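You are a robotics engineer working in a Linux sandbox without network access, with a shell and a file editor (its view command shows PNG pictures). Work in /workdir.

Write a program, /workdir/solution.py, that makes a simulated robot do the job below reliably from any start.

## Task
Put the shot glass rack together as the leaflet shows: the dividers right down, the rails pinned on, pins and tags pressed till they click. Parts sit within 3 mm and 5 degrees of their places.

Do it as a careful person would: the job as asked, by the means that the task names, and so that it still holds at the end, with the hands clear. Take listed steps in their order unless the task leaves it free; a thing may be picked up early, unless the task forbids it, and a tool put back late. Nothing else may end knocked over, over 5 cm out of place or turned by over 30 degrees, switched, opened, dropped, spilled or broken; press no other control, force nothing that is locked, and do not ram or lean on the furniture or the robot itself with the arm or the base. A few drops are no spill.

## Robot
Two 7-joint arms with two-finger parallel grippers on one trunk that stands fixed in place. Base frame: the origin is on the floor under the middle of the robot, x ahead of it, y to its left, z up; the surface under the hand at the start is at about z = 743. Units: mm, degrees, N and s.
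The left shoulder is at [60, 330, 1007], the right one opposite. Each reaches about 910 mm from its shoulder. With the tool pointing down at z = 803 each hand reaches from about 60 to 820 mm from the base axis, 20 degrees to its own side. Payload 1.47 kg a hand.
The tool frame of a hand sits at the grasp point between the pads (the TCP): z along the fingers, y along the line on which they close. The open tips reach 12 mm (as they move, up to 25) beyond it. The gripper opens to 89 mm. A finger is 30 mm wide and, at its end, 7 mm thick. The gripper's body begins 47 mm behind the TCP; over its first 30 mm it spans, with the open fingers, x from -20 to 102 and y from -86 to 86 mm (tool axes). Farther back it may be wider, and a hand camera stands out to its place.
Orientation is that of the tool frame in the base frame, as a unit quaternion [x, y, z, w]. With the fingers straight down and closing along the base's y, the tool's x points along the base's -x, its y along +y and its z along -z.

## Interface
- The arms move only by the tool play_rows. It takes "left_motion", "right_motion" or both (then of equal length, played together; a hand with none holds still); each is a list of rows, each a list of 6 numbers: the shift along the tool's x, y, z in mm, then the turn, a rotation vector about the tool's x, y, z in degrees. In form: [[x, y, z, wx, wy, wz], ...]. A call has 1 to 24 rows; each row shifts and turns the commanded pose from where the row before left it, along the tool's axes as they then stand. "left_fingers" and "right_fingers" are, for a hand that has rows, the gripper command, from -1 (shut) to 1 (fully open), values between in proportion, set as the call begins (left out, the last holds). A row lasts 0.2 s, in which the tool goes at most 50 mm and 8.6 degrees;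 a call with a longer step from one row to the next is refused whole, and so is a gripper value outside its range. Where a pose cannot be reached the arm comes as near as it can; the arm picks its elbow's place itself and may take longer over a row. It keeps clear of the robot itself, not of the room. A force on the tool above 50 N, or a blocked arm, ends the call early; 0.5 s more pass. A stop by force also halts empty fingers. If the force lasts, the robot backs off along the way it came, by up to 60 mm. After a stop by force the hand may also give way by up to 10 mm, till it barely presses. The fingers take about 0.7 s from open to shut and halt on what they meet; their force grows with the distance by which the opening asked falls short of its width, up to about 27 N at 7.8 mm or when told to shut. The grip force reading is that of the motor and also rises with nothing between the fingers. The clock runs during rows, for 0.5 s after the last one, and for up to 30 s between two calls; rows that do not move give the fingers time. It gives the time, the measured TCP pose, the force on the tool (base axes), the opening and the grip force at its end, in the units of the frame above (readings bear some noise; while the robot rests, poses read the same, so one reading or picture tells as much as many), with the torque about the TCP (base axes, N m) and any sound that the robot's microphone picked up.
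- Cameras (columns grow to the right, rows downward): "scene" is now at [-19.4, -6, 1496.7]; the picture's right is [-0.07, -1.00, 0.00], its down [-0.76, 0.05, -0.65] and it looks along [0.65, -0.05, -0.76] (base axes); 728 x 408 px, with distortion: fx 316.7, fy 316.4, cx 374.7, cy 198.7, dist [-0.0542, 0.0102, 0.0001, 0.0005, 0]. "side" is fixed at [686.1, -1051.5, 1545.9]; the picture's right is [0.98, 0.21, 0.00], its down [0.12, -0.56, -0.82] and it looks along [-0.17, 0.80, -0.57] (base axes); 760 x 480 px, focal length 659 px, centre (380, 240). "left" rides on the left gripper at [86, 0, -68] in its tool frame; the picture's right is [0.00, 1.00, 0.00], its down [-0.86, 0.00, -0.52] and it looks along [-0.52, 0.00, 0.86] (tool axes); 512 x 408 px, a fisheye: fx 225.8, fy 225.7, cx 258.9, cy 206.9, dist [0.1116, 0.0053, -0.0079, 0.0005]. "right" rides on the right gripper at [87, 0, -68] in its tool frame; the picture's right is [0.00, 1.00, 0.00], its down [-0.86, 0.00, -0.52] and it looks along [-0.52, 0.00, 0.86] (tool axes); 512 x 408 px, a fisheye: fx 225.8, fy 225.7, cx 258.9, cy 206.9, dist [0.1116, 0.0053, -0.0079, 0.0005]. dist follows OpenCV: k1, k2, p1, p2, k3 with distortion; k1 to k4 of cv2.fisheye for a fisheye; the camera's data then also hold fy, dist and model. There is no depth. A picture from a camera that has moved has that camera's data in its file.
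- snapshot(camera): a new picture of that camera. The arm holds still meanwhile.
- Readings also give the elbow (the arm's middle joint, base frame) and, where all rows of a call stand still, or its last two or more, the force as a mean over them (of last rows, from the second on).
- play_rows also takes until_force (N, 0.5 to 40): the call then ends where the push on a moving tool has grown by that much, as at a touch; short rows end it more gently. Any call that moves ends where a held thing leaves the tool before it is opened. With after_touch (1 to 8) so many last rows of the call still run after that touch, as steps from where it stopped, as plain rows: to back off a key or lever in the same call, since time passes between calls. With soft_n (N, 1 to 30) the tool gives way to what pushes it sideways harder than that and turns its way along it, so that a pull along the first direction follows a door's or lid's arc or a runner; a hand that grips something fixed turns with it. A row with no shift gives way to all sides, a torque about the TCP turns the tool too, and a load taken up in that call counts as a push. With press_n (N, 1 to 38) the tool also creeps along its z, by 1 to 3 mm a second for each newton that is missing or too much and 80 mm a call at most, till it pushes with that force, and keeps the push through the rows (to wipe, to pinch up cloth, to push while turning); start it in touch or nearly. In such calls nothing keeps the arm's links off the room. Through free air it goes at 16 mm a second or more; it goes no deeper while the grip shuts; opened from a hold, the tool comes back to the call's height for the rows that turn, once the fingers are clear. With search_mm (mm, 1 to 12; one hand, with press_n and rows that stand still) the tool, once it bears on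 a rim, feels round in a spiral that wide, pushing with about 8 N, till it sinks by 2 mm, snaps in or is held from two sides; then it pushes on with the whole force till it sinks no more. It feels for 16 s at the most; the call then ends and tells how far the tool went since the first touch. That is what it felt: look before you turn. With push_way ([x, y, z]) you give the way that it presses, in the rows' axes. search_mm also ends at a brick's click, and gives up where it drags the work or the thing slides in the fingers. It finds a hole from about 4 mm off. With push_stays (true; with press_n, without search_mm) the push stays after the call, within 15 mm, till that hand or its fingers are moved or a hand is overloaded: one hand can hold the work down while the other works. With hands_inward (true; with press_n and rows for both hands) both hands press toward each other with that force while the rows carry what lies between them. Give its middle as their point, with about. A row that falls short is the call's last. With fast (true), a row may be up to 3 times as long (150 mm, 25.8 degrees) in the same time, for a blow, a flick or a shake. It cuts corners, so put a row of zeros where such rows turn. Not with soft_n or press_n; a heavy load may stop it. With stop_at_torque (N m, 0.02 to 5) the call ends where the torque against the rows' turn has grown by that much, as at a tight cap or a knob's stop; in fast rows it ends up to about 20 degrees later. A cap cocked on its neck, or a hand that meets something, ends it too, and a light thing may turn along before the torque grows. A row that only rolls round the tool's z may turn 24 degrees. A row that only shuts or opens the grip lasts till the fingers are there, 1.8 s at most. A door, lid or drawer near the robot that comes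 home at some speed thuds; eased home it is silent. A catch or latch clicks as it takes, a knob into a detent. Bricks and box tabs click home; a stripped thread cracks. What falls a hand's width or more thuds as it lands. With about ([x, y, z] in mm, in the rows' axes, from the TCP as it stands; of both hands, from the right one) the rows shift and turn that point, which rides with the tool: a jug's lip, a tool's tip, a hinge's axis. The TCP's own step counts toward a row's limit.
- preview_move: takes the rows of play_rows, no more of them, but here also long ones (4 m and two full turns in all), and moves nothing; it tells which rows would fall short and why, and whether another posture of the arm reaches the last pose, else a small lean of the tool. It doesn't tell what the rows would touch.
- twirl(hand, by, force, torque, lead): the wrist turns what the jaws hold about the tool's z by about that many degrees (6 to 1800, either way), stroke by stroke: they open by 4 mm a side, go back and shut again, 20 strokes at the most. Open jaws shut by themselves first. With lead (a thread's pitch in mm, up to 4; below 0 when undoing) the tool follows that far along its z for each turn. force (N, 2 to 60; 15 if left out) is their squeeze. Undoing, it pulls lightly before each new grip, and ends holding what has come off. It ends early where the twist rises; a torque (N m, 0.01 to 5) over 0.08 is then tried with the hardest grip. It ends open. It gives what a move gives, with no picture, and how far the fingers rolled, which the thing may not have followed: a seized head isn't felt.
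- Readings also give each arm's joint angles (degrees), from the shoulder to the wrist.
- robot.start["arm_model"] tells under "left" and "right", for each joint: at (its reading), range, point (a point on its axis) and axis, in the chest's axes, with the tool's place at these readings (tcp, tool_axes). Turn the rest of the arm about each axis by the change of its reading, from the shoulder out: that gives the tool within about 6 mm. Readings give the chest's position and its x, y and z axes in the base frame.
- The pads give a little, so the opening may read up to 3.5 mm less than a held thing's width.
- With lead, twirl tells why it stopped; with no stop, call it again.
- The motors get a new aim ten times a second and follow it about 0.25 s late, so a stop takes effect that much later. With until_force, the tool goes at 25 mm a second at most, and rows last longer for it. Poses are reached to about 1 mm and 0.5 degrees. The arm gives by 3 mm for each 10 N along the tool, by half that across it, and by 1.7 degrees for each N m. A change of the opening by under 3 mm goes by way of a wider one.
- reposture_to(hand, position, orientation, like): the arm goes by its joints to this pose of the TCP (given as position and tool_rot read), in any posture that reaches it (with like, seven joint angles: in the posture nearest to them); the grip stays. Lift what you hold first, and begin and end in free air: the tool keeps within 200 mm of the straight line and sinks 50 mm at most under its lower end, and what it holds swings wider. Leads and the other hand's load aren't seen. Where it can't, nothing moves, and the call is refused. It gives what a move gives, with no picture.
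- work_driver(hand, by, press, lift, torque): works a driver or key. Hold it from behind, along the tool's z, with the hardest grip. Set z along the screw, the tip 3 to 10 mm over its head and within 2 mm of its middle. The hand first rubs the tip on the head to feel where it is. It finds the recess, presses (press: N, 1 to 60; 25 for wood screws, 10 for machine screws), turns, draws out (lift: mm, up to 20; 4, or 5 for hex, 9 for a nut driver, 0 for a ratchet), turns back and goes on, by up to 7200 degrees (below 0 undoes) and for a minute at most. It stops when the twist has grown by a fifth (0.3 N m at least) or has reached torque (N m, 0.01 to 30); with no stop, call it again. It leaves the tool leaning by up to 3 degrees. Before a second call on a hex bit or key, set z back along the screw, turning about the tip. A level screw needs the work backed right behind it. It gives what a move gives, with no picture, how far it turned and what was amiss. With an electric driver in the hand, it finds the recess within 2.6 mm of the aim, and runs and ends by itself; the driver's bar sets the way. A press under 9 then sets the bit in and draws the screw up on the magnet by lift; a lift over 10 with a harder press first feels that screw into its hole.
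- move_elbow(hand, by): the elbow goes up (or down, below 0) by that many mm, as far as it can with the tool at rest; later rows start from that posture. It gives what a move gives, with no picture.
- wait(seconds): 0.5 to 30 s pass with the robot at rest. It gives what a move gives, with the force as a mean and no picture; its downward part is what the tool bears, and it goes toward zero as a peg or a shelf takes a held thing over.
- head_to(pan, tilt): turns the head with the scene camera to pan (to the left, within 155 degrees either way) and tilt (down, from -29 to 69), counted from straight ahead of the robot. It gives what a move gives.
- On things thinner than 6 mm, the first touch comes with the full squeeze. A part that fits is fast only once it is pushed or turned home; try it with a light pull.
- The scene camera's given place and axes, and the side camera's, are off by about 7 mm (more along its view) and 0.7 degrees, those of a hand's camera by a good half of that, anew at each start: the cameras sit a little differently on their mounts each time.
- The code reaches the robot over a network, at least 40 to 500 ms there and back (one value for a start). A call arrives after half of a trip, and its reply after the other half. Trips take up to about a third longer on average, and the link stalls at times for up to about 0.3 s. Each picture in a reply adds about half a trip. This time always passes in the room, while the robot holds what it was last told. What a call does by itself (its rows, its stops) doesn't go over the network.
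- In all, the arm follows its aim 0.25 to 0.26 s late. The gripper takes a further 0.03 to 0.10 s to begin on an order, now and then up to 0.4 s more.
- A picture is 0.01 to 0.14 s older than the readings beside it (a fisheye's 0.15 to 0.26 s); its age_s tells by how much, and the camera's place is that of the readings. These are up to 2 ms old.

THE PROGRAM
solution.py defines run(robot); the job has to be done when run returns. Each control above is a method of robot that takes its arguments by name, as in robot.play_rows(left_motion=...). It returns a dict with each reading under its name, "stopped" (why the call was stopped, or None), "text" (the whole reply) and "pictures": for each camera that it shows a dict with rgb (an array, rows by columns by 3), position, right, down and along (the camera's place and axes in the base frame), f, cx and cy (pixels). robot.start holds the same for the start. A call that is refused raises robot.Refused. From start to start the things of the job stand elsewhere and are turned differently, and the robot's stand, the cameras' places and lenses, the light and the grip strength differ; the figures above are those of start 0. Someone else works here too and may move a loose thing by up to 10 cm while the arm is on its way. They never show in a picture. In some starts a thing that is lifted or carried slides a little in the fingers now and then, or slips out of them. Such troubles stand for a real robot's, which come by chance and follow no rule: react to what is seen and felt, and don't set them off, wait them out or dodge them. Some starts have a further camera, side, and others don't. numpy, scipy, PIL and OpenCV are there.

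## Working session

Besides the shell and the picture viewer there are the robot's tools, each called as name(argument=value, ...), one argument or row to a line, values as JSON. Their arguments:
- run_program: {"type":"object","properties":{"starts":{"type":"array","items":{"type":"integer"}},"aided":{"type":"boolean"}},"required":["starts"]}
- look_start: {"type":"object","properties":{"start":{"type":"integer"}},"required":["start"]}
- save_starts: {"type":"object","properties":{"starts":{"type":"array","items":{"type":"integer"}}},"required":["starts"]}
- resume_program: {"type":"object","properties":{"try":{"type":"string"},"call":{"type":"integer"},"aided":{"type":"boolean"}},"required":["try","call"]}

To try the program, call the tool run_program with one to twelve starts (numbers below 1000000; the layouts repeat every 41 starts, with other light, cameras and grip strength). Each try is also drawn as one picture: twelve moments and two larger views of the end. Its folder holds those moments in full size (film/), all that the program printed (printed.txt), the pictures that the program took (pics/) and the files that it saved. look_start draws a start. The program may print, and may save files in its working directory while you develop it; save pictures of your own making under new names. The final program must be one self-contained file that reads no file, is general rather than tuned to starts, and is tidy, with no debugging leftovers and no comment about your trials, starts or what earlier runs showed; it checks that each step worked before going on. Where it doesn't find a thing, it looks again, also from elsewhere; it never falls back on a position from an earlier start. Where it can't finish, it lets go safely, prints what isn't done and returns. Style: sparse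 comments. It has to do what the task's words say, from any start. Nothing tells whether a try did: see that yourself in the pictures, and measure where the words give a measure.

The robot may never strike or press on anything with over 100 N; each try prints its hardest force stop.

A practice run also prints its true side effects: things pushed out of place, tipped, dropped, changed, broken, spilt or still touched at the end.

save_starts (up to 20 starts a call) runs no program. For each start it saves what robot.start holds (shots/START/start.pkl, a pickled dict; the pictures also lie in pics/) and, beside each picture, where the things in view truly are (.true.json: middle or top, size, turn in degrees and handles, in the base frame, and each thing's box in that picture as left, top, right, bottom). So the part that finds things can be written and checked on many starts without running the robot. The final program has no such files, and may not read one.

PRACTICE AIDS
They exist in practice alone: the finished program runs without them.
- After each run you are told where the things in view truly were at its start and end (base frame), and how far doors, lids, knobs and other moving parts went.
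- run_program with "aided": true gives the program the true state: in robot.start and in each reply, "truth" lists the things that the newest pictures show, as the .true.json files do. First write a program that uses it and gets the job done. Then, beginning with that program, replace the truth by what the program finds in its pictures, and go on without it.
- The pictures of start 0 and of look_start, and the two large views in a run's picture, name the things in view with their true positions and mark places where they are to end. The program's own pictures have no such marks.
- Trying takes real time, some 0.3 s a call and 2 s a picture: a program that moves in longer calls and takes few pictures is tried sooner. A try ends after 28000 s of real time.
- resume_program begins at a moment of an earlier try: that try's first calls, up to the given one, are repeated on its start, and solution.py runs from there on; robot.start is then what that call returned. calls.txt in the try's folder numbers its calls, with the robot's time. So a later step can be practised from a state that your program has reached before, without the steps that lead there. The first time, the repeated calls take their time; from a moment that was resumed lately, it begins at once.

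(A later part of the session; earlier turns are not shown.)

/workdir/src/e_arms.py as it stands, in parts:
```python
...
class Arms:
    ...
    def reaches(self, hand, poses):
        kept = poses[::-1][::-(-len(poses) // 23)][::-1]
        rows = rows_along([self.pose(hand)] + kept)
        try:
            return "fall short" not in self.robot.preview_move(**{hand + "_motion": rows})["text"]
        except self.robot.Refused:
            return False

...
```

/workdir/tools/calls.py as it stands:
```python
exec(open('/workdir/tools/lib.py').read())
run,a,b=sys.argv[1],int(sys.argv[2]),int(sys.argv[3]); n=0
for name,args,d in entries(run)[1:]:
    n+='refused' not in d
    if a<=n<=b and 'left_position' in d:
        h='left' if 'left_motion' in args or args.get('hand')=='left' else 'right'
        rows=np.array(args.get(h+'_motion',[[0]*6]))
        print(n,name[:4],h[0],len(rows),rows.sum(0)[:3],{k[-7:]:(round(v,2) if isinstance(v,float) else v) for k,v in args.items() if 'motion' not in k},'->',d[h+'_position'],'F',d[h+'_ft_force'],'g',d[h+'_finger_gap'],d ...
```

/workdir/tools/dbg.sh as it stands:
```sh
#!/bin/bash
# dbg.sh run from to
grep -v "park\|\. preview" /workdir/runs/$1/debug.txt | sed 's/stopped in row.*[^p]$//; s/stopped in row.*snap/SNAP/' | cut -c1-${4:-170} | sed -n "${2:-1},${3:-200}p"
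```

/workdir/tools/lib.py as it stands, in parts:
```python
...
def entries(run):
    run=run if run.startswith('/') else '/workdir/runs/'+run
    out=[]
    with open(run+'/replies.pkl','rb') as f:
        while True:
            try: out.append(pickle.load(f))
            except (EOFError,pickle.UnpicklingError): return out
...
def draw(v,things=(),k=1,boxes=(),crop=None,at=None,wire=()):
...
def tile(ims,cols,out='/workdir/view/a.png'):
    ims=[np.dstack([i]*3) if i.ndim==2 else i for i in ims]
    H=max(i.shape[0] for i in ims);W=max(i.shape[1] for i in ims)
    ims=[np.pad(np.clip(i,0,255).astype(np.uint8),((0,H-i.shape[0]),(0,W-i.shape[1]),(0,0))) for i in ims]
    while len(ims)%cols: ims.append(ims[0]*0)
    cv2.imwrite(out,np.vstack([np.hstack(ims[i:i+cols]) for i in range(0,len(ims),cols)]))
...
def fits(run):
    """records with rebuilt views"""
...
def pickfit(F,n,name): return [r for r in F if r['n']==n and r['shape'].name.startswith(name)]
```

```bash
cd /workdir && tools/dbg.sh 014_start3 14 95 200
```

```text
[#54 p16 82s]   search tag 2 5s
[#54 p16 82s]       tag q0.90 [ 692.4 -274.9  756.1] yaw 63.7 tilt 1.3 | err [-1.  0.  1.] y-26 t0
[#54 p16 82s]       tag q0.79 [ 799.4 -313.4  753. ] yaw -10.2 tilt 2.2 | err [-2. -0.  1.] y-99 t0
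[#70 p21 126s]   search long divider 2 21s
[#70 p21 126s]       long divider q0.79 [610.6 141.3 745.5] yaw 170.7 tilt 89.9 | err [-0.  0.  1.] y-9 t90
[#70 p21 126s]       long divider q0.72 [618.8 231.2 770.3] yaw -0.2 tilt 0.3 | err [-0.  0.  0.] y0 t0
[#70 p21 126s]   search short divider 3 7s
[#70 p21 126s]       short divider q0.90 [619.1 303.2 770.8] yaw 179.8 tilt 0.0 | err [0. 0. 1.] y0 t0
[#70 p21 126s]       short divider q0.90 [619.  267.2 770.7] yaw -0.2 tilt 0.2 | err [0. 0. 1.] y0 t0
[#70 p21 126s]       short divider q0.87 [619.1 339.  770.6] yaw -0.2 tilt 0.1 | err [0. 0. 1.] y0 t0
[#70 p21 126s]  choose rack [582.6  -2.8 743. ] left FIT w 4.0 gap 20.0 aside 0 lean 0 yaw -105 cost 2.7
[#73 p22 158s]     recheck rack q0.84 [583.2  -3.7 743.1] yaw 165.2 tilt 0.0 | err [ 0. -1.  0.] y165 t0 moved [ 0.6 -0.9  0.1 -0.1 -0.  -0.2] 0s
[#76 p22 164s]     feel left True rest [-0.2 -1.7 -0.5] F [0.2, 0.3, -0.3]
[#77 p22 166s]     feel left True rest [-0.1  0.   0.4] F [-0.1, 0.7, 0.0]
[#81 p22 172s]  picked True gap 4.0
[#86 p22 183s]     feel left True rest [-1.5  0.9  3.3] F [-0.7, -1.0, -3.9]
   . #87 left [361.0, 121.6, 794.6] F [0.3, 0.3, -2.6] gap 4.0 
[#87 p22 184s]     feel left False rest [ -1.1   0.4 -14.1] F [0.3, 0.3, -2.6]
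[#89 p22 188s] FILL 0 long divider
[#89 p22 188s]  choose long divider [618.8 231.2 770.3] left FIT w 3 gap 19 aside 0 lean 0 yaw 180 cost 3.8
[#92 p23 191s]     recheck long divider q0.76 [619.4 230.8 770.4] yaw -0.1 tilt 0.4 | err [ 0. -0.  0.] y0 t0 moved [ 0.6 -0.4  0.   0.  -0.1  0.1] 0s
[#95 p23 198s]     feel left True rest [1.4 1.6 1.4] F [-0.5, 0.6, 0.1]
[#96 p23 200s]     feel left True rest [-1.2 -0.1 -0.7] F [1.1, 0.3, 0.6]
[#101 p23 207s]  picked True gap 2.7
[#108 p25 222s]   watch {'left': (array([389.,  -3., 881.]), 90), 'right': (array([284., -38., 924.]), 20)}
[#108 p25 222s]     locate_rack rack q0.81 [360.   -0.5 740. ] yaw 89.6 tilt 0.1 | err [-1.  0. -0.] y90 t0 moved [ 0.4 -0.  -0.  -0.1 -0.  -0.1] 0s
[#108 p25 222s]     measure_load long divider q0.82 [388.8  -2.  848.6] yaw -90.4 tilt 0.2 | err [-0. -0. -0.] y-90 t0 moved [-0.2  0.6  0.1 -0.3 -0.2  0.3] 0s
[#111 p25 229s]     feel left True rest [-0.5  0.2  0.9] F [-0.6, -0.7, -0.7]
[#112 p25 233s]     feel left True rest [1.1 1.  0.1] F [-0.5, 0.9, -0.5]
   . #113 left [392.0, -3.5, 804.5] F [-0.2, 0.6, -0.1] gap 2.7 
[#113 p25 236s]     feel left False rest [-1.5  1.4 -5.9] F [-0.2, 0.6, -0.1]
[#117 p27 239s]     locate_rack rack q0.82 [361.3  -1.7 739.9] yaw 89.6 tilt 0.1 | err [-1.  0. -0.] y90 t0 moved [-1.2 -1.2 -0.1 -0.1 -0.   0. ] 0s
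[#117 p27 239s]     misplacement long divider q0.78 [391.4  -2.  772.4] yaw 89.6 tilt 0.2 | err [-1.  0.  0.] y-90 t0 moved [-0.  -0.2  0.4 -0.  -0.1 -0. ] 0s
[#117 p27 239s] FILL 1 long divider
[#117 p27 239s]  choose long divider [610.6 141.3 745.5] left PASS w 54 gap 70 aside 0 lean 0 yaw 171 cost 7.9
[#120 p28 245s]     recheck long divider q0.83 [611.5 140.9 745.7] yaw 170.7 tilt 90.0 | err [ 1. -0.  2.] y-9 t90 moved [ 0.9 -0.4  0.2 -0.1  0.2 -0.1] 0s
[#123 p28 251s]     feel left True rest [1.7 1.2 0.4] F [0.2, -0.1, 0.2]
   . #124 left [641.1, 134.9, 761.7] F [0.4, 0.4, 0.7] gap 70.4 
[#124 p28 254s]     feel left False rest [ 0.   1.1 -3.1] F [0.4, 0.4, 0.7]
[#129 p28 262s]  picked True gap 53.6
[#129 p28 262s]  pass_on left
[#138 p30 280s]     measure_load long divider q0.81 [529.2  -0.3 864.4] yaw 25.2 tilt 45.4 | err [-1. -0.  0.] y-155 t135 moved [ 0.9 -0.   1.  -0.6  0.  -0. ] 0s
[#140 p30 285s]     feel right True rest [ 0.2 -0.1  0.7] F [0.4, 0.5, 0.4]
[#146 p32 292s]     measure_load long divider q0.79 [529.4  -0.5 864.1] yaw 25.1 tilt 45.8 | err [-1. -0.  0.] y-155 t135 moved [ 0.   0.2 -0.7  0.4 -0.2  0.1] 0s
[#155 p34 312s]   watch {'left': (array([438., -38., 922.]), 160), 'right': (array([331.,  29., 884.]), -90)}
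[#155 p34 312s]     locate_rack rack q0.83 [361.3  -2.2 740.1] yaw 89.6 tilt 0.0 | err [-1. -0.  0.] y90 t0 moved [-0.5 -0.   0.1 -0.  -0.  -0. ] 0s
[#155 p34 312s]     measure_load long divider q0.84 [331.2  -0.5 853.3] yaw 89.9 tilt 0.3 | err [ 0. -1.  0.] y-90 t180 moved [ 0.7 -0.2 -0.3 -0.4 -0.2 -0.1] 0s
[#159 p34 320s]     feel right True rest [0.  0.8 1.7] F [0.0, -0.1, 0.1]
[#160 p34 324s]     feel right True rest [ 0.9 -0.1 -2. ] F [0.7, 0.1, -0.2]
   . #161 right [331.9, 28.4, 803.1] F [0.0, 0.5, 0.9] gap 2.5 
[#161 p34 327s]     feel right False rest [-0.4 -1.3 -6.3] F [0.0, 0.5, 0.9]
[#165 p36 331s]     locate_rack rack q0.85 [360.8  -1.6 740.1] yaw 89.2 tilt 0.0 | err [-0. -1.  0.] y89 t0 moved [ 0.6  0.5  0.1 -0.   0.  -0.3] 0s
[#165 p36 331s]     misplacement long divider q0.78 [330.9  -1.2 772.6] yaw 89.2 tilt 0.3 | err [-1. -0.  1.] y-91 t180 moved [-0.  -0.1  0.5  0.3 -0.  -0.1] 0s
[#165 p36 331s] FILL 2 short divider
[#165 p36 331s]  choose short divider [619.1 339.  770.6] left FIT w 3 gap 19 aside 0 lean 0 yaw 180 cost 3.1
[#168 p37 336s]     recheck short divider q0.91 [619.2 338.7 770.6] yaw -0.2 tilt 0.0 | err [ 0. -0.  1.] y0 t0 moved [ 0.1 -0.4  0.   0.1 -0.   0. ] 0s
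[#172 p37 344s]     feel left True rest [-1.4 -1.   0.8] F [-0.2, 0.4, 0.1]
[#173 p37 345s]     feel left True rest [0.7 0.8 0.6] F [0.7, -0.6, 0.1]
[#178 p37 353s]  picked True gap 2.6
[#187 p39 369s]   watch {'left': (array([357.,  -1., 879.]), 179), 'right': (array([ 378., -113.,  919.]), 100)}
[#187 p39 369s]     locate_rack rack q0.81 [360.9  -1.7 740. ] yaw 89.3 tilt 0.0 | err [-0. -1. -0.] y89 t0 moved [-0.  -0.1 -0.   0.  -0.   0. ] 0s
[#187 p39 369s]     measure_load short divider q0.88 [357.5  -1.4 841. ] yaw -0.9 tilt 0.6 | err [-1. -0.  0.] y-1 t0 moved [-0.9  0.3  7.1 -0.2 -0.1  0.2] 6s
[#190 p41 377s]   watch {'left': (array([361.,  -2., 882.]), 179), 'right': (array([ 378., -113.,  919.]), 100)}
[#190 p41 377s]     locate_rack rack q0.82 [360.8  -1.7 740. ] yaw 89.3 tilt 0.0 | err [-0. -1. -0.] y89 t0 moved [-0.   0.1 -0.   0.   0.  -0. ] 0s
[#190 p41 377s]     measure_load short divider q0.88 [362.3  -2.4 843.6] yaw -0.8 tilt 0.4 | err [-1. -0.  1.] y-1 t1 moved [-0.2  0.3 -0.   0.  -0.1 -0.1] 0s
[#193 p41 384s]     feel left True rest [-0.9  0.3  0.7] F [0.0, 0.2, 0.3]
   . #194 left [360.5, -1.0, 837.3] F [-0.2, 0.8, 1.0] gap 2.6 
[#194 p41 387s]     feel left False rest [ -0.4  -0.1 -21.2] F [-0.2, 0.8, 1.0]
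   . #195 left [360.7, -1.2, 837.1] F [-0.1, -0.3, -0.1] gap 2.6 
[#195 p41 389s]     feel left False rest [ -0.6   0.1 -33. ] F [-0.1, -0.3, -0.1]
[#196 p41 392s] PRINT Trying again: the short divider did not go in.
[#196 p41 392s] FILL 2 short divider
[#200 p43 394s]   watch {'left': (array([360.,  -1., 889.]), 179), 'right': (array([ 378., -113.,  919.]), 100)}
[#200 p43 394s]     locate_rack rack q0.83 [361.2  -0.7 739.9] yaw 89.3 tilt 0.0 | err [-1. -1. -0.] y89 t0 moved [ 1.  -0.3 -0.1  0.  -0.   0. ] 0s
[#200 p43 394s]     measure_load short divider q0.89 [360.8  -1.9 850.8] yaw -0.6 tilt 0.1 | err [-0. -1.  1.] y-1 t0 moved [-0.   0.   0.3  0.1 -0.1 -0.1] 0s
[#203 p43 401s]     feel left True rest [ 0.5 -0.9 -1.8] F [1.0, -1.6, -1.0]
   . #204 left [360.7, -0.3, 837.4] F [-0.6, 0.5, 0.3] gap 2.8 
[#204 p43 404s]     feel left False rest [ -0.2   0.2 -21.1] F [-0.6, 0.5, 0.3]
   . #205 left [360.4, -0.4, 837.2] F [-0.5, 0.4, -0.1] gap 2.8 
[#205 p43 406s]     feel left False rest [  0.1   0.3 -32.9] F [-0.5, 0.4, -0.1]
[#206 p43 409s] PRINT Trying again: the short divider did not go in.
[#206 p43 409s]  lay_aside left
```

```bash
cd /workdir && cat tools/lib.py; tools/dbg.sh 014_start5 1 400 190 | grep -n -B14 -A12 "55\.\|missed" | cut -c1-200 | tail -70
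```

```text
import glob,pickle,sys,time,json
for _f in sorted(glob.glob('/workdir/src/*.py')): exec(compile(open(_f).read(),_f,'exec'))
np.set_printoptions(precision=1,suppress=True,linewidth=200)
def entries(run):
    run=run if run.startswith('/') else '/workdir/runs/'+run
    out=[]
    with open(run+'/replies.pkl','rb') as f:
        while True:
            try: out.append(pickle.load(f))
            except (EOFError,pickle.UnpicklingError): return out
def decode(d):
    d=dict(d)
    if d.get('pictures'): d['pictures']={k:{**v,'rgb':cv2.imdecode(v['rgb'],1)} for k,v in d['pictures'].items()}
    return d
class Fake:
    class Refused(Exception): pass
    def __init__(s,start): s.start=start
def load(run,first=False):
    """arms, list of views (each with .truth, .n, .reading)"""
    E=entries(run); A=Arms(Fake(decode(E[0][2]))); V=[]; n=0
    if first:
        for h in HANDS: A.view_of(h,A.reading['pictures'][h])
    for name,args,d in E[1:]:
        n+='refused' not in d
        if 'left_position' in d: A.reading=d
        if name=='snapshot' and args['camera'] in HANDS:
            v=A.view_of(args['camera'],decode(d)['pictures'][args['camera']]); v.truth=d.get('truth'); v.n=n; v.reading=A.reading; V.append(v)
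    return A,V
def alltruth(V):
    d={}
    for v in V:
        for t in v.truth or []: d[(t['name'],tuple(t['centre']))]=t
    return list(d.values())
def mkview(l,cams):
    A=Arms(Fake(l['state'])); A.cameras=cams
    return A.view_of(l['cam'],l['pic'])
def draw(v,things=(),k=1,boxes=(),crop=None,at=None,wire=()):
    im=cv2.resize(v.rgb,None,fx=k,fy=k,interpolation=cv2.INTER_CUBIC)[...,::-1].copy(); pts=[]
    for t in things:
        for e in edge_points(v,t,boxes):
            for q in e[2]:
                pts.append(q); cv2.circle(im,tuple(np.round(((q+.5)*k-.5)*8).astype(int)),8 if k>1 else 4,(255,0,255) if t.shape.colour!='red' else (0,255,0),-1,cv2.LINE_AA,3)
    for b in wire:
        c=b.corners()
        for i in range(8):
            for j in (1,2,4):
                if not i&j:
                    l=c[i]+np.linspace(0,1,20)[:,None]*(c[i|j]-c[i]); q=(v.project(l)+.5)*k-.5
                    cv2.polylines(im,[np.round(q*8).astype(np.int32)],False,(0,255,255),1,cv2.LINE_AA,3)
    if at is not None: pts=[v.project(np.array(at,float))]
    if crop and pts:
        c=np.clip((np.mean(pts,0)*k).astype(int),0,np.array(im.shape[1::-1])-1); im=np.pad(im,((crop,crop),(crop,crop),(0,0)))[c[1]:c[1]+2*crop,c[0]:c[0]+2*crop]
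    elif crop: im=im[:2*crop,:2*crop]*0
    return im
def tile(ims,cols,out='/workdir/view/a.png'):
    ims=[np.dstack([i]*3) if i.ndim==2 else i for i in ims]
    H=max(i.shape[0] for i in ims);W=max(i.shape[1] for i in ims)
    ims=[np.pad(np.clip(i,0,255).astype(np.uint8),((0,H-i.shape[0]),(0,W-i.shape[1]),(0,0))) for i in ims]
    while len(ims)%cols: ims.append(ims[0]*0)
    cv2.imwrite(out,np.vstack([np.hstack(ims[i:i+cols]) for i in range(0,len(ims),cols)]))
def fmt(P): return '%s yaw %.1f tilt %.1f'%(np.round(P.p,1),P.yaw,angle(P.R[:,2],Z))
SH={s.name:s for s in (MAT,RACK,LONG,SHORT,RAIL,PIN,TAG)}
def pictures(run):
    out={}; n=0
    for name,args,d in entries(run)[1:]:
        n+='refused' not in d
        if name=='snapshot': out[n]=(d,args['camera'])
    return out
def fits(run):
    """records with rebuilt views"""
    P=pictures(run); out=[]; cache={}
    with open('/workdir/runs/'+run+'/fits.pkl','rb') as f:
        while True:
            try: r=pickle.load(f)
            except (EOFError,pickle.UnpicklingError): return out
            V=[]
            for n,h,mount,cast,g in r['views']:
                c=Camera.__new__(Camera); c.mount=Pose(*mount); c.cast=cast
                if n not in cache: cache[n]=decode(P[n][0])['pictures'][h]
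                v=View(cache[n],c,[Box(Pose(*p),hf) for p,hf in g]); v.n=n; v.truth=P[n][0].get('truth'); V.append(v)
            r['views']=V; r['boxes']=[Box(Pose(*p),hf) for p,hf in r['boxes']]; sh=SH[r['shape']]
            if 'marks' in r and sh is RACK:
                sh=copy.copy(RACK); sh.marks=r['marks']; sh.clues=r.get('clues') or sh.clues; sh.yaws=r.get('yaws',sh.yaws)
                if 'sboxes' in r: sh.boxes=[Box(Pose(*p),hf) for p,hf in r['sboxes']]
            r['shape']=sh; r['result']=[Thing(sh,Pose(*p),q) for p,q in r['result']]
            if r['kind']=='refit': r['thing']=Thing(sh,Pose(*r['pose']))
            else: r['known']=[Thing(sh,Pose(*p)) for p in r['known']]
            out.append(r)
def rerun(r):
    if r['kind']=='refit': return [refit(r['views'],r['thing'],r['boxes'],r['spread'],Pose(r.get('pivot',r['thing'].pose.p),r['axes']))]
    return search(r['views'],r['shape'],r['centre'],r['half'],r['boxes'],r['floors'],r['count'],r['known'])
def pickfit(F,n,name): return [r for r in F if r['n']==n and r['shape'].name.startswith(name)]
162-[#360 p70 742s]  choose pin [ 627.7 -323.2  751.9] right PASS w 8 gap 24 aside 0 lean 0 yaw -65 cost 6.9
163-[#367 p71 761s]     recheck pin q0.95 [ 628.8 -323.4  751.8] yaw 25.2 tilt 90.2 | err [-0. -0. -0.] y25 t90 moved [ 1.2 -0.2 -0.1  0.1  0.   0.1] 0s
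164-[#372 p71 770s]     feel right True rest [-1.7  1.7 -0.1] F [0.4, 0.1, 0.1]
165-[#373 p71 772s]     feel right True rest [1.  0.4 0.7] F [-0.7, 0.0, 0.1]
166-[#378 p71 781s]  picked True gap 7.5
167-[#378 p71 781s]  pass_on right
168-[#385 p73 794s]     measure_load pin q0.97 [576.5  -0.2 865.9] yaw 90.7 tilt 43.3 | err [-0. -1. -0.] y-172 t43 moved [ 0.7  0.3 -0.3 -0.2 -1.7 -0.3] 0s
169-[#388 p73 801s]     feel left True rest [-0.4 -0.5  0.7] F [0.4, 0.3, -1.1]
170-[#395 p75 810s]     measure_load pin q0.85 [575.7   0.1 866.2] yaw 90.4 tilt 43.1 | err [-0. -1.  0.] y-172 t43 moved [-0.3  0.3 -1.3 -1.3 -0.   0. ] 0s
171-[#401 p77 817s]   watch {'left': (array([497., 109., 888.]), 90), 'right': (array([578., -80., 927.]), 90)}
172-[#401 p77 817s]     locate_rack rack q0.82 [412.   -4.  739.9] yaw 89.8 tilt 0.0 | err [-1. -0. -0.] y-90 t0 moved [-0.4  0.4 -0.1  0.   0.  -0.1] 0s
173:[#401 p77 817s]     measure_load pin q0.96 [497.3 110.  855. ] yaw 89.9 tilt 0.7 | err [-1. -0. -0.] y-169 t1 moved [-1.1  0.  -0.3  0.6  0.2 -0. ] 0s
174-[#401 p77 817s]     misplacement rail q0.94 [496.1  -4.7 806.2] yaw 90.1 tilt 0.2 | err [-1. -1.  0.] y90 t0 moved [-0.3  0.9  0.3 -0.   0.2  0.3] 0s
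175-[#404 p77 824s]     feel left True rest [-0.1 -0.4 -0.4] F [0.5, 0.5, 1.9]
176-[#406 p77 829s]     feel left True rest [-0.2 -0.4 -2.7] F [-1.1, 0.2, 5.8]
177-   . #407 left [498.6, 110.3, 837.9] F [-2.2, -0.5, 1.5] gap 17.6 SNAP
178-[#407 p77 834s]     feel left False rest [-1.  -1.  -8.5] F [-2.2, -0.5, 1.5]
179-[#411 p79 838s]     locate_rack rack q0.84 [412.8  -2.4 739.8] yaw 89.6 tilt 0.1 | err [-1. -0. -0.] y-90 t0 moved [ 1.7 -0.8 -0.2  0.   0.1 -0.2] 0s
180-[#411 p79 838s]     misplacement pin q0.87 [498.2 111.9 805.1] yaw 89.6 tilt 0.0 | err [-1. -0. -1.] y-170 t0 moved [-0.2  0.4 -0.2 -0.  -0.  -0. ] 0s
181-[#411 p79 838s] FILL 9 pin
182-[#411 p79 838s]  choose pin [ 770.1 -324.1  752.7] right PASS w 8 gap 24 aside 0 lean 0 yaw 47 cost 8.0
183-[#414 p80 843s]     recheck pin q0.96 [ 770.1 -323.7  752.6] yaw 136.6 tilt 91.3 | err [-2.  0.  1.] y137 t90 moved [ 0.1  0.4 -0.1 -0.   0.  -0.2] 0s
184-[#417 p80 850s]     feel right True rest [-0.5  1.7 -0.5] F [-0.3, 0.8, 0.4]
185-[#418 p80 852s]     feel right True rest [ 0.4 -0.5 -0.2] F [-0.4, 0.1, -0.2]
186-[#423 p80 861s]  picked True gap 7.5
187-[#423 p80 861s]  pass_on right
188-[#430 p82 869s]     measure_load pin q0.99 [577.2   1.4 866.8] yaw 90.9 tilt 45.5 | err [ 0. -2. -0.] y172 t42 moved [ 0.1  0.2 -0.  -0.5 -0.  -0.3] 0s
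189-[#433 p82 877s]     feel left True rest [0.4 0.3 0.8] F [-0.6, 0.0, -0.1]
190-[#439 p84 884s]     measure_load pin q0.86 [575.9   1.8 866.4] yaw 90.4 tilt 44.3 | err [-1. -1. -1.] y172 t43 moved [ 0.3  0.3 -0.9 -1.8 -1.3 -0. ] 0s
191:[#445 p86 894s]   watch {'left': (array([ 326., -117.,  890.]), 90), 'right': (array([ 431., -155.,  957.]), 160)}
192-[#445 p86 894s]     locate_rack rack q0.82 [413.7  -3.1 740.1] yaw 89.6 tilt 0.1 | err [-0. -1.  0.] y-90 t0 moved [-0.7 -1.   0.1 -0.   0.1  0. ] 0s
193-[#445 p86 894s]     measure_load pin q0.77 [ 326.2 -117.   856.6] yaw 89.7 tilt 2.1 | err [-1.  0. -1.] y169 t2 moved [-0.3  0.  -0.2 -0.8 -2.   0. ] 4s
194-[#445 p86 894s]     misplacement rail q0.77 [330.   -1.7 806.4] yaw 89.7 tilt 0.2 | err [-0.  0.  0.] y90 t0 moved [ 0.8 -1.2  0.3  0.1  0.1  0.1] 0s
195-[#448 p86 905s]     feel left True rest [ 0.9 -0.6 -0.3] F [0.0, -0.6, 1.4]
196-[#450 p86 909s]     feel left True rest [-1.7  0.7 -1.7] F [-3.0, 1.5, 4.8]
197-   . #451 left [329.4, -117.6, 837.3] F [-4.8, 5.2, 19.4] gap 17.5  snap
198-[#451 p86 914s]     feel left True rest [-1.8  1.1 -7.1] F [-4.8, 5.2, 19.4]
199-[#455 p88 918s]     locate_rack rack q0.83 [414.6  -3.6 739.9] yaw 90.0 tilt 0.1 | err [-0. -1. -0.] y-90 t0 moved [-0.4 -0.9 -0.1  0.   0.1  0.3] 0s
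200-[#455 p88 918s]     misplacement pin q0.83 [ 329.7 -118.6  806. ] yaw 90.0 tilt 0.0 | err [-0. -1.  0.] y169 t1 moved [-0.2 -0.1  0.5  0.  -0.   0. ] 0s
201-[#455 p88 918s] FILL 10 pin
202-[#455 p88 918s]  choose pin [ 526.7 -208.7  752.6] right MOVE w 37 gap 53 aside 0 lean 0 yaw 164 cost 10.8
203-[#458 p89 923s]     recheck pin q0.80 [ 526.7 -209.3  752.5] yaw -16.7 tilt 91.4 | err [-1. -0.  1.] y-17 t90 moved [ 0.  -0.6 -0.  -0.   0.  -0.6] 0s
--
256-[#597 p112 1200s]     locate_rack rack q0.81 [413.7  -3.2 739.7] yaw 90.2 tilt 0.0 | err [-0. -0. -0.] y-90 t0 moved [ 0.2 -0.9 -0.3  0.  -0.   0. ] 0s
257-[#597 p112 1200s]     measure_load tag q0.81 [ 412.8 -122.8  838.9] yaw 0.5 tilt 0.5 | err [-0.  0. -0.] y-89 t1 moved [ 0.9 -0.5 -0.2  0.3 -0.4 -0.1] 0s
258-[#600 p112 1207s]     feel left True rest [-1.5  0.8  0.8] F [0.6, -0.3, 0.5]
259-   . #601 left [414.9, -125.6, 827.7] F [0.1, 0.3, 0.8] gap 9.9 SNAP
260-[#601 p112 1210s]     feel left False rest [-0.2  0.4 -5.9] F [0.1, 0.3, 0.8]
261-[#605 p114 1213s]     locate_rack rack q0.78 [413.7  -3.6 739.8] yaw 90.1 tilt 0.0 | err [-0.  0. -0.] y-90 t0 moved [-0.4 -0.  -0.2  0.  -0.  -0.1] 0s
262-[#605 p114 1213s]     misplacement tag q0.95 [ 414.3 -125.7  797.9] yaw 179.9 tilt 0.0 | err [-1.  0. -1.] y-90 t0 moved [-0.3  0.1  0.1  0.   0.  -0.2] 0s
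263-[#605 p114 1213s] FILL 12 tag
264-[#605 p114 1213s]  choose tag [ 841.2 -238.6  745.5] right MOVE w 30 gap 46 aside 0 lean 30 yaw -170 cost 16.2
265-[#608 p115 1219s]     recheck tag q0.97 [ 841.  -238.6  745.4] yaw 121.7 tilt 93.7 | err [-2. -1.  0.] y-130 t90 moved [-0.2  0.  -0.1 -0.1  0.1  0.1] 0s
266-[#612 p115 1227s]     feel right True rest [ 0.8 -0.4  0.7] F [0.1, -0.2, -0.4]
267-[#613 p115 1230s]     feel right True rest [-1.  -0.8 -1.8] F [-0.6, -0.1, 1.8]
268-[#628 p118 1252s]   search tag 1 2s
269-[#628 p118 1252s]       tag q0.93 [ 841.1 -238.1  745.4] yaw 120.5 tilt 95.7 | err [-2. -0.  0.] y-150 t90
270:[#628 p118 1252s] PRINT Trying again: the grasp missed the tag.
271-[#628 p118 1252s] FILL 12 tag
272-[#628 p118 1252s]  choose tag [ 841.1 -238.1  745.4] right MOVE w 30 gap 46 aside 0 lean 30 yaw -172 cost 20.8
273-[#638 p121 1271s]   search tag 1 2s
274-[#638 p121 1271s]       tag q0.93 [ 841.2 -238.1  745.5] yaw 120.6 tilt 96.0 | err [-2. -0.  0.] y-150 t90
275-[#638 p121 1271s]  choose tag [ 841.2 -238.1  745.5] right MOVE w 30 gap 46 aside 0 lean 30 yaw -171 cost 20.8
276-[#645 p121 1293s]     feel right True rest [ 1.  -0.9 -1.1] F [0.6, -0.6, 0.6]
277-[#646 p121 1297s]     feel right True rest [-0.8  1.4 -0.5] F [0.1, -0.6, 3.5]
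278-[#647 p121 1299s]  shoved True
279-[#657 p124 1313s]   search tag 1 1s
280-[#657 p124 1313s]       tag q0.95 [ 860.5 -218.7  745.1] yaw 128.1 tilt 92.1 | err [-2. -1.  0.] y-142 t90
281-[#657 p124 1313s]  choose tag [ 860.5 -218.7  745.1] right MOVE w 30 gap 46 aside 0 lean 30 yaw -142 cost 14.8
282-[#661 p125 1322s]     recheck tag q0.95 [ 860.6 -218.8  745.1] yaw 128.0 tilt 92.2 | err [-1. -1.  0.] y-142 t90 moved [ 0.1 -0.1 -0.  -0.1  0.1 -0.1] 0s
```

```bash
cd /workdir && python - <<'E'
exec(open('tools/lib.py').read())
n=0
for name,args,d in entries('014_start5')[1:]:
    n+='refused' not in d
    if d.get('stopped') and 'changed' not in d['stopped']: print(n,name,d['stopped'][:300])
E
python tools/calls.py 014_start5 605 660 | cut -c1-200
```

```text
682 reposture_to stopped (right hand): the force on the tool passed its limit at 55 N (the readings are from after the stop); the commanded pose is now the measured one
607 play r 13 [297.9 -28.  101.1] {'fingers': 0.03} -> [808.1, -242.3, 818.9] F [0.1, -0.6, 0.7] g 46.0 0.0  
609 play r 5 [ 0.1  1.7 30.3] {} -> [825.4, -241.5, 792.1] F [0.0, 0.1, 0.5] g 46.0 0.1  
610 play r 3 [-1.4 -0.4 -1.5] {} -> [822.4, -242.1, 792.8] F [0.7, 0.0, 0.0] g 46.0 0.2  
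611 play r 3 [ 0.9 -0.5  0.6] {} -> [823.7, -242.0, 792.8] F [0.1, -0.2, 0.1] g 46.0 0.0  
612 play r 10 [-0.3 -0.7 21. ] {'l_force': 4} -> [832.9, -239.2, 773.8] F [0.1, -0.2, -0.4] g 46.0 0.0  
613 play r 10 [1.  0.6 9.6] {'l_force': 4} -> [839.6, -238.0, 767.8] F [-0.6, -0.1, 1.8] g 46.0 0.2  
614 play r 3 [0. 0. 0.] {'fingers': -1.0} -> [839.9, -238.3, 768.7] F [-0.8, -0.5, 5.1] g 36.8 28.3  
615 play r 3 [0. 0. 0.] {'fingers': -1.0} -> [839.9, -238.3, 768.7] F [-0.6, 0.3, 5.1] g 36.8 28.0  
616 play r 3 [0. 0. 0.] {'fingers': 0.03} -> [839.8, -238.4, 768.8] F [0.0, 0.6, -0.1] g 46.3 0.3  
617 play r 6 [  0.   0. -55.] {} -> [812.2, -244.3, 813.4] F [-0.1, 0.1, -0.1] g 46.3 0.0  
618 move r 1 [0 0 0] {'hand': 'right', 'by': 200} -> [812.3, -244.2, 813.7] F [0.2, 0.9, 0.0] g 46.3 0.0  
620 play r 5 [ 36.2  -6.5 -54.7] {'fingers': 1.0} -> [817.3, -234.8, 879.6] F [0.8, -0.4, -0.6] g 88.5 0.1  
623 play r 14 [  4.  -26.    1.3] {'fingers': 1.0} -> [795.5, -215.4, 870.2] F [0.8, 0.4, 0.5] g 88.5 0.1  
625 move r 1 [0 0 0] {'hand': 'right', 'by': 200} -> [796.0, -215.8, 870.7] F [0.0, -0.3, 0.3] g 88.5 0.1  
627 play r 14 [-11.6 -25.9  -1.9] {'fingers': 1.0} -> [789.1, -245.7, 870.6] F [0.3, 0.3, -0.1] g 88.5 0.1  
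629 move r 1 [0 0 0] {'hand': 'right', 'by': 200} -> [789.1, -245.7, 870.6] F [0.3, 0.8, -0.2] g 88.5 0.1  
631 play r 24 [ 0.9 20.5  0.8] {'fingers': 1.0} -> [816.6, -234.9, 876.5] F [-0.5, 0.2, -0.4] g 88.5 0.1  
634 play r 14 [  5.4 -24.8  -1.1] {'fingers': 1.0} -> [797.4, -215.4, 872.6] F [-0.3, 0.7, 0.4] g 88.5 0.0  
637 play r 14 [-10.4 -26.8  -0.3] {'fingers': 1.0} -> [789.6, -246.8, 869.0] F [0.2, 0.4, -0.3] g 88.5 0.0  
639 move r 1 [0 0 0] {'hand': 'right', 'by': 200} -> [790.0, -247.2, 869.0] F [0.0, -0.7, 0.0] g 88.5 0.0  
641 play r 24 [-15.    6.6  37.4] {'fingers': -1.0} -> [810.3, -260.4, 832.9] F [-0.1, 0.8, -0.2] g 0.0 20.8  
642 play r 8 [3.1 5.2 6.9] {'fingers': -1.0} -> [815.2, -263.0, 824.8] F [0.2, 0.2, 0.6] g 0.0 20.6  
643 play r 3 [0. 0. 0.] {'fingers': -1.0} -> [815.2, -263.1, 824.9] F [-0.1, -0.2, 0.0] g 0.0 20.2  
644 play r 5 [ 0.7 16.9 21.1] {} -> [814.9, -263.7, 797.9] F [0.1, -0.4, 0.0] g 0.0 20.4  
645 play r 13 [ 0.4 17.  22.3] {'l_force': 4} -> [814.4, -262.9, 770.9] F [0.6, -0.6, 0.6] g 0.0 20.7  
646 play r 18 [  1.3 -30.9  25.5] {'l_force': 6} -> [844.5, -237.0, 770.3] F [0.1, -0.6, 3.5] g 0.0 20.4  
647 play r 6 [ -0.  -0. -55.] {} -> [821.9, -260.6, 812.8] F [-0.1, 0.2, -0.3] g 0.0 20.1  
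648 move r 1 [0 0 0] {'hand': 'right', 'by': 200} -> [822.0, -260.5, 812.6] F [0.5, -0.3, 0.0] g 0.0 20.5  
650 play r 12 [  6.2 -44.2 -52.1] {'fingers': 1.0} -> [815.9, -235.4, 879.7] F [0.8, 0.0, 1.1] g 88.7 0.0  
653 play r 14 [  5.5 -25.4   2.2] {'fingers': 1.0} -> [796.8, -214.6, 870.1] F [0.4, -0.5, -0.2] g 88.7 0.1  
656 play r 14 [-11.7 -26.6  -2.5] {'fingers': 1.0} -> [788.9, -246.8, 871.5] F [0.9, 0.4, 0.6] g 88.7 0.1  
658 move r 1 [0 0 0] {'hand': 'right', 'by': 200} -> [788.9, -246.8, 871.5] F [-0.3, 0.0, -0.5] g 88.7 0.0  
660 play r 22 [-14.4  19.1  65.3] {'fingers': 0.03} -> [835.5, -237.5, 816.5] F [-0.1, 1.3, -0.2] g 46.1 0.0  
```

```bash
cd /workdir && python tools/calls.py 014_start5 660 700 | cut -c1-260;  python - <<'E'
exec(open('tools/lib.py').read())
n=0
for name,args,d in entries('014_start5')[1:]:
    n+='refused' not in d
    if 666<=n<=692:
        if 'right_joint angles' in d: print(n,name,d['right_joint angles'],d['right_elbow'], 'L', d['left_position'])
        elif name=='preview_move': print(n,d['text'][:200].replace('\n',' '))
E
```

```text
660 play r 22 [-14.4  19.1  65.3] {'fingers': 0.03} -> [835.5, -237.5, 816.5] F [-0.1, 1.3, -0.2] g 46.1 0.0  
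662 play r 5 [-0.2  0.5 27.4] {} -> [847.1, -230.5, 792.0] F [0.2, -0.7, -0.2] g 46.1 0.1  
663 play r 3 [ 0.4 -1.1 -0.6] {} -> [846.0, -230.8, 792.9] F [0.2, 0.3, 0.7] g 46.1 0.1  
664 play r 3 [ 0.9 -0.7  0.7] {} -> [847.4, -228.2, 792.8] F [-0.4, -0.1, 0.6] g 46.1 0.1  
665 play r 3 [-1.4  0.5 -0.7] {} -> [846.6, -229.4, 792.3] F [-0.1, -0.3, -0.1] g 46.1 0.1  
666 play r 10 [ 0.   0.  20.5] {'l_force': 4} -> [852.6, -222.9, 775.3] F [-0.6, -0.4, -0.3] g 46.1 0.0  
667 play r 11 [ 1.   1.5 11.3] {'l_force': 4} -> [857.8, -219.0, 768.0] F [0.1, -0.2, 1.6] g 46.1 0.0  
668 play r 3 [0. 0. 0.] {'fingers': -1.0} -> [858.3, -218.2, 769.3] F [-1.3, -0.3, 4.0] g 29.9 27.2  
669 play r 3 [0. 0. 0.] {'fingers': -1.0} -> [858.5, -218.2, 769.3] F [-0.6, 0.6, 4.4] g 29.9 26.9  
670 play r 4 [ 5.1  0.  -8.6] {} -> [858.9, -220.1, 776.1] F [-0.4, 0.2, -0.1] g 29.9 27.6  
671 play r 6 [ 13.5  -1.8 -21.3] {} -> [857.9, -217.4, 800.2] F [0.3, -0.7, 0.5] g 29.9 27.8  
672 play r 5 [  0.  -0. -35.] {} -> [841.9, -229.3, 830.1] F [-0.3, 0.3, -0.8] g 29.9 27.0  
673 move r 1 [0 0 0] {'hand': 'right', 'by': 200} -> [841.9, -229.3, 829.8] F [-0.5, 0.1, 0.0] g 29.9 27.4  
675 play r 11 [  -7.2 -337.4   21.1] {} -> [638.5, 38.1, 809.9] F [-0.3, -0.2, -0.1] g 29.9 27.4  
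676 play r 9 [-14.5  -1.5  24.8] {'l_force': 4} -> [639.7, 41.1, 781.1] F [-0.1, -0.1, 0.0] g 29.9 27.3  
677 play r 16 [-13.5   0.2  17.5] {'l_force': 4} -> [638.8, 40.0, 772.4] F [0.4, -0.1, -0.1] g 29.9 26.9 stopped in row 9 (right hand): the force on the tool changed 
678 play r 3 [0. 0. 0.] {'fingers': -0.01} -> [638.0, 40.3, 772.3] F [-0.4, -0.3, 0.1] g 43.1 0.1  
679 play r 7 [  0.  -0. -70.] {} -> [633.9, 37.6, 781.4] F [0.8, -0.1, 0.3] g 43.1 0.2  
680 move r 1 [0 0 0] {'hand': 'right', 'by': 200} -> [634.1, 37.9, 781.5] F [0.6, -0.3, -0.3] g 43.1 0.0  
681 play r 7 [ 109.4   -0.1 -189.1] {} -> [634.1, 37.9, 781.6] F [0.0, -0.2, 0.6] g 43.1 0.0  
682 repo r 1 [0 0 0] {'hand': 'right', 'osition': [400.0, -430.0, 980.0], 'like': [42.0, -37.0, -48.0, 136.0, -28.0, 73.0, -101.0], 'ntation': [0.573576436351046, 0.8191520442889919, 0.0, 0.0]} -> [638.1, -20.5, 775.1] F [-0.5, 0.1, 1.1] g 48.2 1.7 stopped (ri
685 play l 5 [   1.4   -0.2 -116. ] {} -> [413.7, -125.4, 936.1] F [0.0, 0.3, -1.4] g 24.2 0.0  
686 repo l 1 [0 0 0] {'hand': 'left', 'osition': [400.0, 430.0, 980.0], 'like': [42.0, -37.0, -48.0, 136.0, -28.0, 73.0, -101.0], 'ntation': [-0.573576436351046, 0.8191520442889919, 0.0, 0.0]} -> [399.9, 429.9, 979.8] F [0.3, -0.2, 0.5] g 24.2 0.1  
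688 play r 15 [-405.5 -133.2 -254.5] {} -> [396.5, -428.7, 978.7] F [0.4, 1.1, -1.1] g 46.0 0.0  
690 play l 14 [ 325.3 -348.4  101.3] {'fingers': 1.0} -> [629.1, 13.4, 879.9] F [-0.2, 0.4, 0.0] g 88.7 0.1  
693 play l 14 [-5.3 32.4  1.6] {'fingers': 1.0} -> [616.4, 46.7, 877.9] F [0.7, 0.0, 0.5] g 88.7 0.1  
696 play l 12 [-22.2 -53.2  52.8] {'fingers': 0.03} -> [659.7, 2.5, 824.0] F [0.6, -0.9, 0.2] g 45.4 0.1  
698 play l 5 [-1.8  0.1 28.4] {} -> [660.3, 4.7, 796.5] F [-0.5, 0.1, -0.2] g 45.4 0.1  
699 play l 10 [ 0.4  0.2 21.9] {'l_force': 4} -> [659.5, 5.4, 774.8] F [0.8, 0.1, -0.4] g 45.4 0.1  
700 play l 10 [ 0.7 -0.4 10.1] {'l_force': 4} -> [661.0, 4.4, 766.9] F [-0.7, 1.2, 1.2] g 45.4 0.0 stopped in row 10 (left hand): the force on the tool changed 
666 play_rows [2.0, 68.6, 5.9, 51.2, 18.6, 36.8, -47.7] [351.2, -313.7, 1065.5] L [414.4, -124.4, 883.5]
667 play_rows [2.2, 71.5, 6.2, 47.4, 18.5, 37.3, -47.5] [353.4, -313.4, 1051.9] L [414.4, -124.4, 883.5]
668 play_rows [2.2, 71.6, 6.2, 46.9, 18.4, 37.6, -47.5] [354.5, -312.2, 1051.0] L [414.3, -124.4, 883.6]
669 play_rows [2.2, 71.6, 6.2, 46.9, 18.4, 37.6, -47.5] [354.5, -312.2, 1051.0] L [414.3, -124.4, 883.6]
670 play_rows [2.1, 71.0, 6.1, 46.8, 18.3, 38.6, -47.2] [351.7, -315.2, 1052.9] L [414.4, -124.4, 883.5]
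671 play_rows [2.2, 67.9, 5.9, 48.5, 18.1, 39.8, -46.3] [350.6, -315.2, 1070.1] L [414.4, -124.4, 883.5]
672 play_rows [0.5, 59.1, 6.6, 59.6, 19.0, 37.7, -48.0] [336.7, -320.7, 1112.7] L [414.4, -124.4, 883.5]
673 move_elbow [0.5, 59.1, 6.6, 59.6, 19.0, 37.7, -48.0] [336.7, -320.7, 1112.7] L [414.4, -124.4, 883.5]
674 every row is in reach
675 play_rows [-15.0, 58.7, 57.2, 96.1, -78.7, 33.1, 39.5] [331.0, -359.4, 1134.7] L [414.4, -124.7, 883.6]
676 play_rows [-12.5, 61.1, 53.9, 94.4, -81.7, 31.0, 42.3] [335.6, -350.1, 1122.1] L [414.4, -124.6, 883.5]
677 play_rows [-12.1, 61.4, 52.6, 94.6, -83.3, 29.8, 43.7] [336.9, -348.0, 1118.8] L [414.4, -124.6, 883.5]
678 play_rows [-12.2, 61.6, 52.9, 94.5, -82.6, 30.0, 42.7] [333.5, -347.4, 1118.1] L [414.4, -124.6, 883.5]
679 play_rows [-13.2, 60.0, 53.6, 96.1, -81.8, 30.2, 42.8] [333.2, -351.2, 1127.7] L [414.4, -124.6, 883.5]
680 move_elbow [-13.2, 60.0, 53.6, 96.1, -81.8, 30.2, 42.7] [333.6, -350.3, 1126.8] L [414.4, -124.6, 883.5]
681 play_rows [-13.2, 60.0, 53.6, 96.1, -81.8, 30.2, 42.7] [333.6, -350.3, 1126.8] L [414.4, -124.6, 883.5]
682 reposture_to [-5.0, 49.5, 41.6, 96.6, -66.7, 38.3, 13.6] [309.6, -317.1, 1168.1] L [413.3, -125.3, 884.0]
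683 left hand would fall short: row 2, 3 (row 2: the arm would meet the other arm; short by 27.0 mm and 0.0 degrees; another posture of the arm reaches the last pose)
684 left hand would fall short: row 1 (row 1: the arm would meet the other arm; short by 27.0 mm and 0.0 degrees; another posture of the arm reaches the last pose)
685 play_rows [-4.9, 49.4, 41.6, 96.4, -66.6, 38.6, 13.5] [309.6, -317.1, 1168.1] L [413.7, -125.4, 936.1]
686 reposture_to [-4.9, 49.4, 41.6, 96.4, -66.6, 38.6, 13.4] [309.4, -316.8, 1167.9] L [399.9, 429.9, 979.8]
687 every row is in reach
688 play_rows [-120.8, 53.7, 123.0, 134.5, -42.6, 84.1, -87.6] [-11.9, -542.1, 1203.4] L [399.8, 429.7, 979.6]
689 every row is in reach
690 play_rows [-120.8, 53.7, 123.0, 134.5, -42.7, 84.1, -87.6] [-10.9, -538.3, 1202.4] L [629.1, 13.4, 879.9]
692 every row is in reach
```

```bash
cd /workdir && python - <<'E'
exec(open('tools/lib.py').read())
F=fits('014_start3')
r=pickfit(F,70,'long')[0]
t=r['result'][0]
ims=[draw(v,[t],3,r['boxes'],crop=260) for v in r['views']]
r2=pickfit(F,155,'long')[0]
ims+=[draw(v,r2['result'],2,r2['boxes'],crop=260) for v in r2['views'][1:]]
tile(ims,3)
E
grep -h -A12 "choose rack" runs/01[234]_*/debug.txt | grep "feel.*False" | cut -c1-100 | awk '{print $5,$6,$7,$8,$9,$10,$11}' | head -50
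```

```text
left False rest [ 0.3 2.2 -14.6]
left False rest [ 0.2 -0.6 -14.2]
left False rest [ 0.4 0.9 -21.5]
right False rest [ -0.3 -1.4 -14.3]
left False rest [ 0.9 0.4 -14.
left False rest [ -0.6 -0.8 -14.4]
left False rest [ -0.3 -0.6 -14.
left False rest [ -2.1 0.6 -14.
right False rest [ -1. 0.8 -14.5]
left False rest [ 0.1 0.8 -14.9]
left False rest [ -0.2 0.5 -14.
left False rest [ -1.5 -1.3 -13.9]
right False rest [ -1.1 -1.1 -14.4]
right False rest [ -0.6 -0.9 -14.3]
right False rest [ -1.4 -0.8 -14.5]
right False rest [ -1.2 0.6 -14.1]
left False rest [ -1.3 -0.4 -14.2]
left False rest [ -0.4 1.7 -14.8]
right False rest [ 0.4 -0.3 -14.3]
left False rest [ -0.4 -0.1 -14.7]
right False rest [ -1.1 -0.6 -14.4]
left False rest [ -0.5 -0.2 -14.
right False rest [ 0.5 -0.2 -14.3]
left False rest [ -0.5 0.4 -14.6]
left False rest [ 0.9 -0.6 -14.4]
left False rest [ 0.3 -0.7 -14.4]
right False rest [ -1.3 -1.5 -14.3]
right False rest [-0.1 0. -5.5] F
left False rest [ 0.3 -0.2 -14.2]
left False rest [ -0.4 0.4 -14.4]
left False rest [ -1.1 0.4 -14.1]
right False rest [ -0.8 -0.7 -14.3]
right False rest [ -0.4 0.6 -13.8]
right False rest [ -1.7 0.5 -14.1]
left False rest [ 0. 0.6 -14.4]
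```

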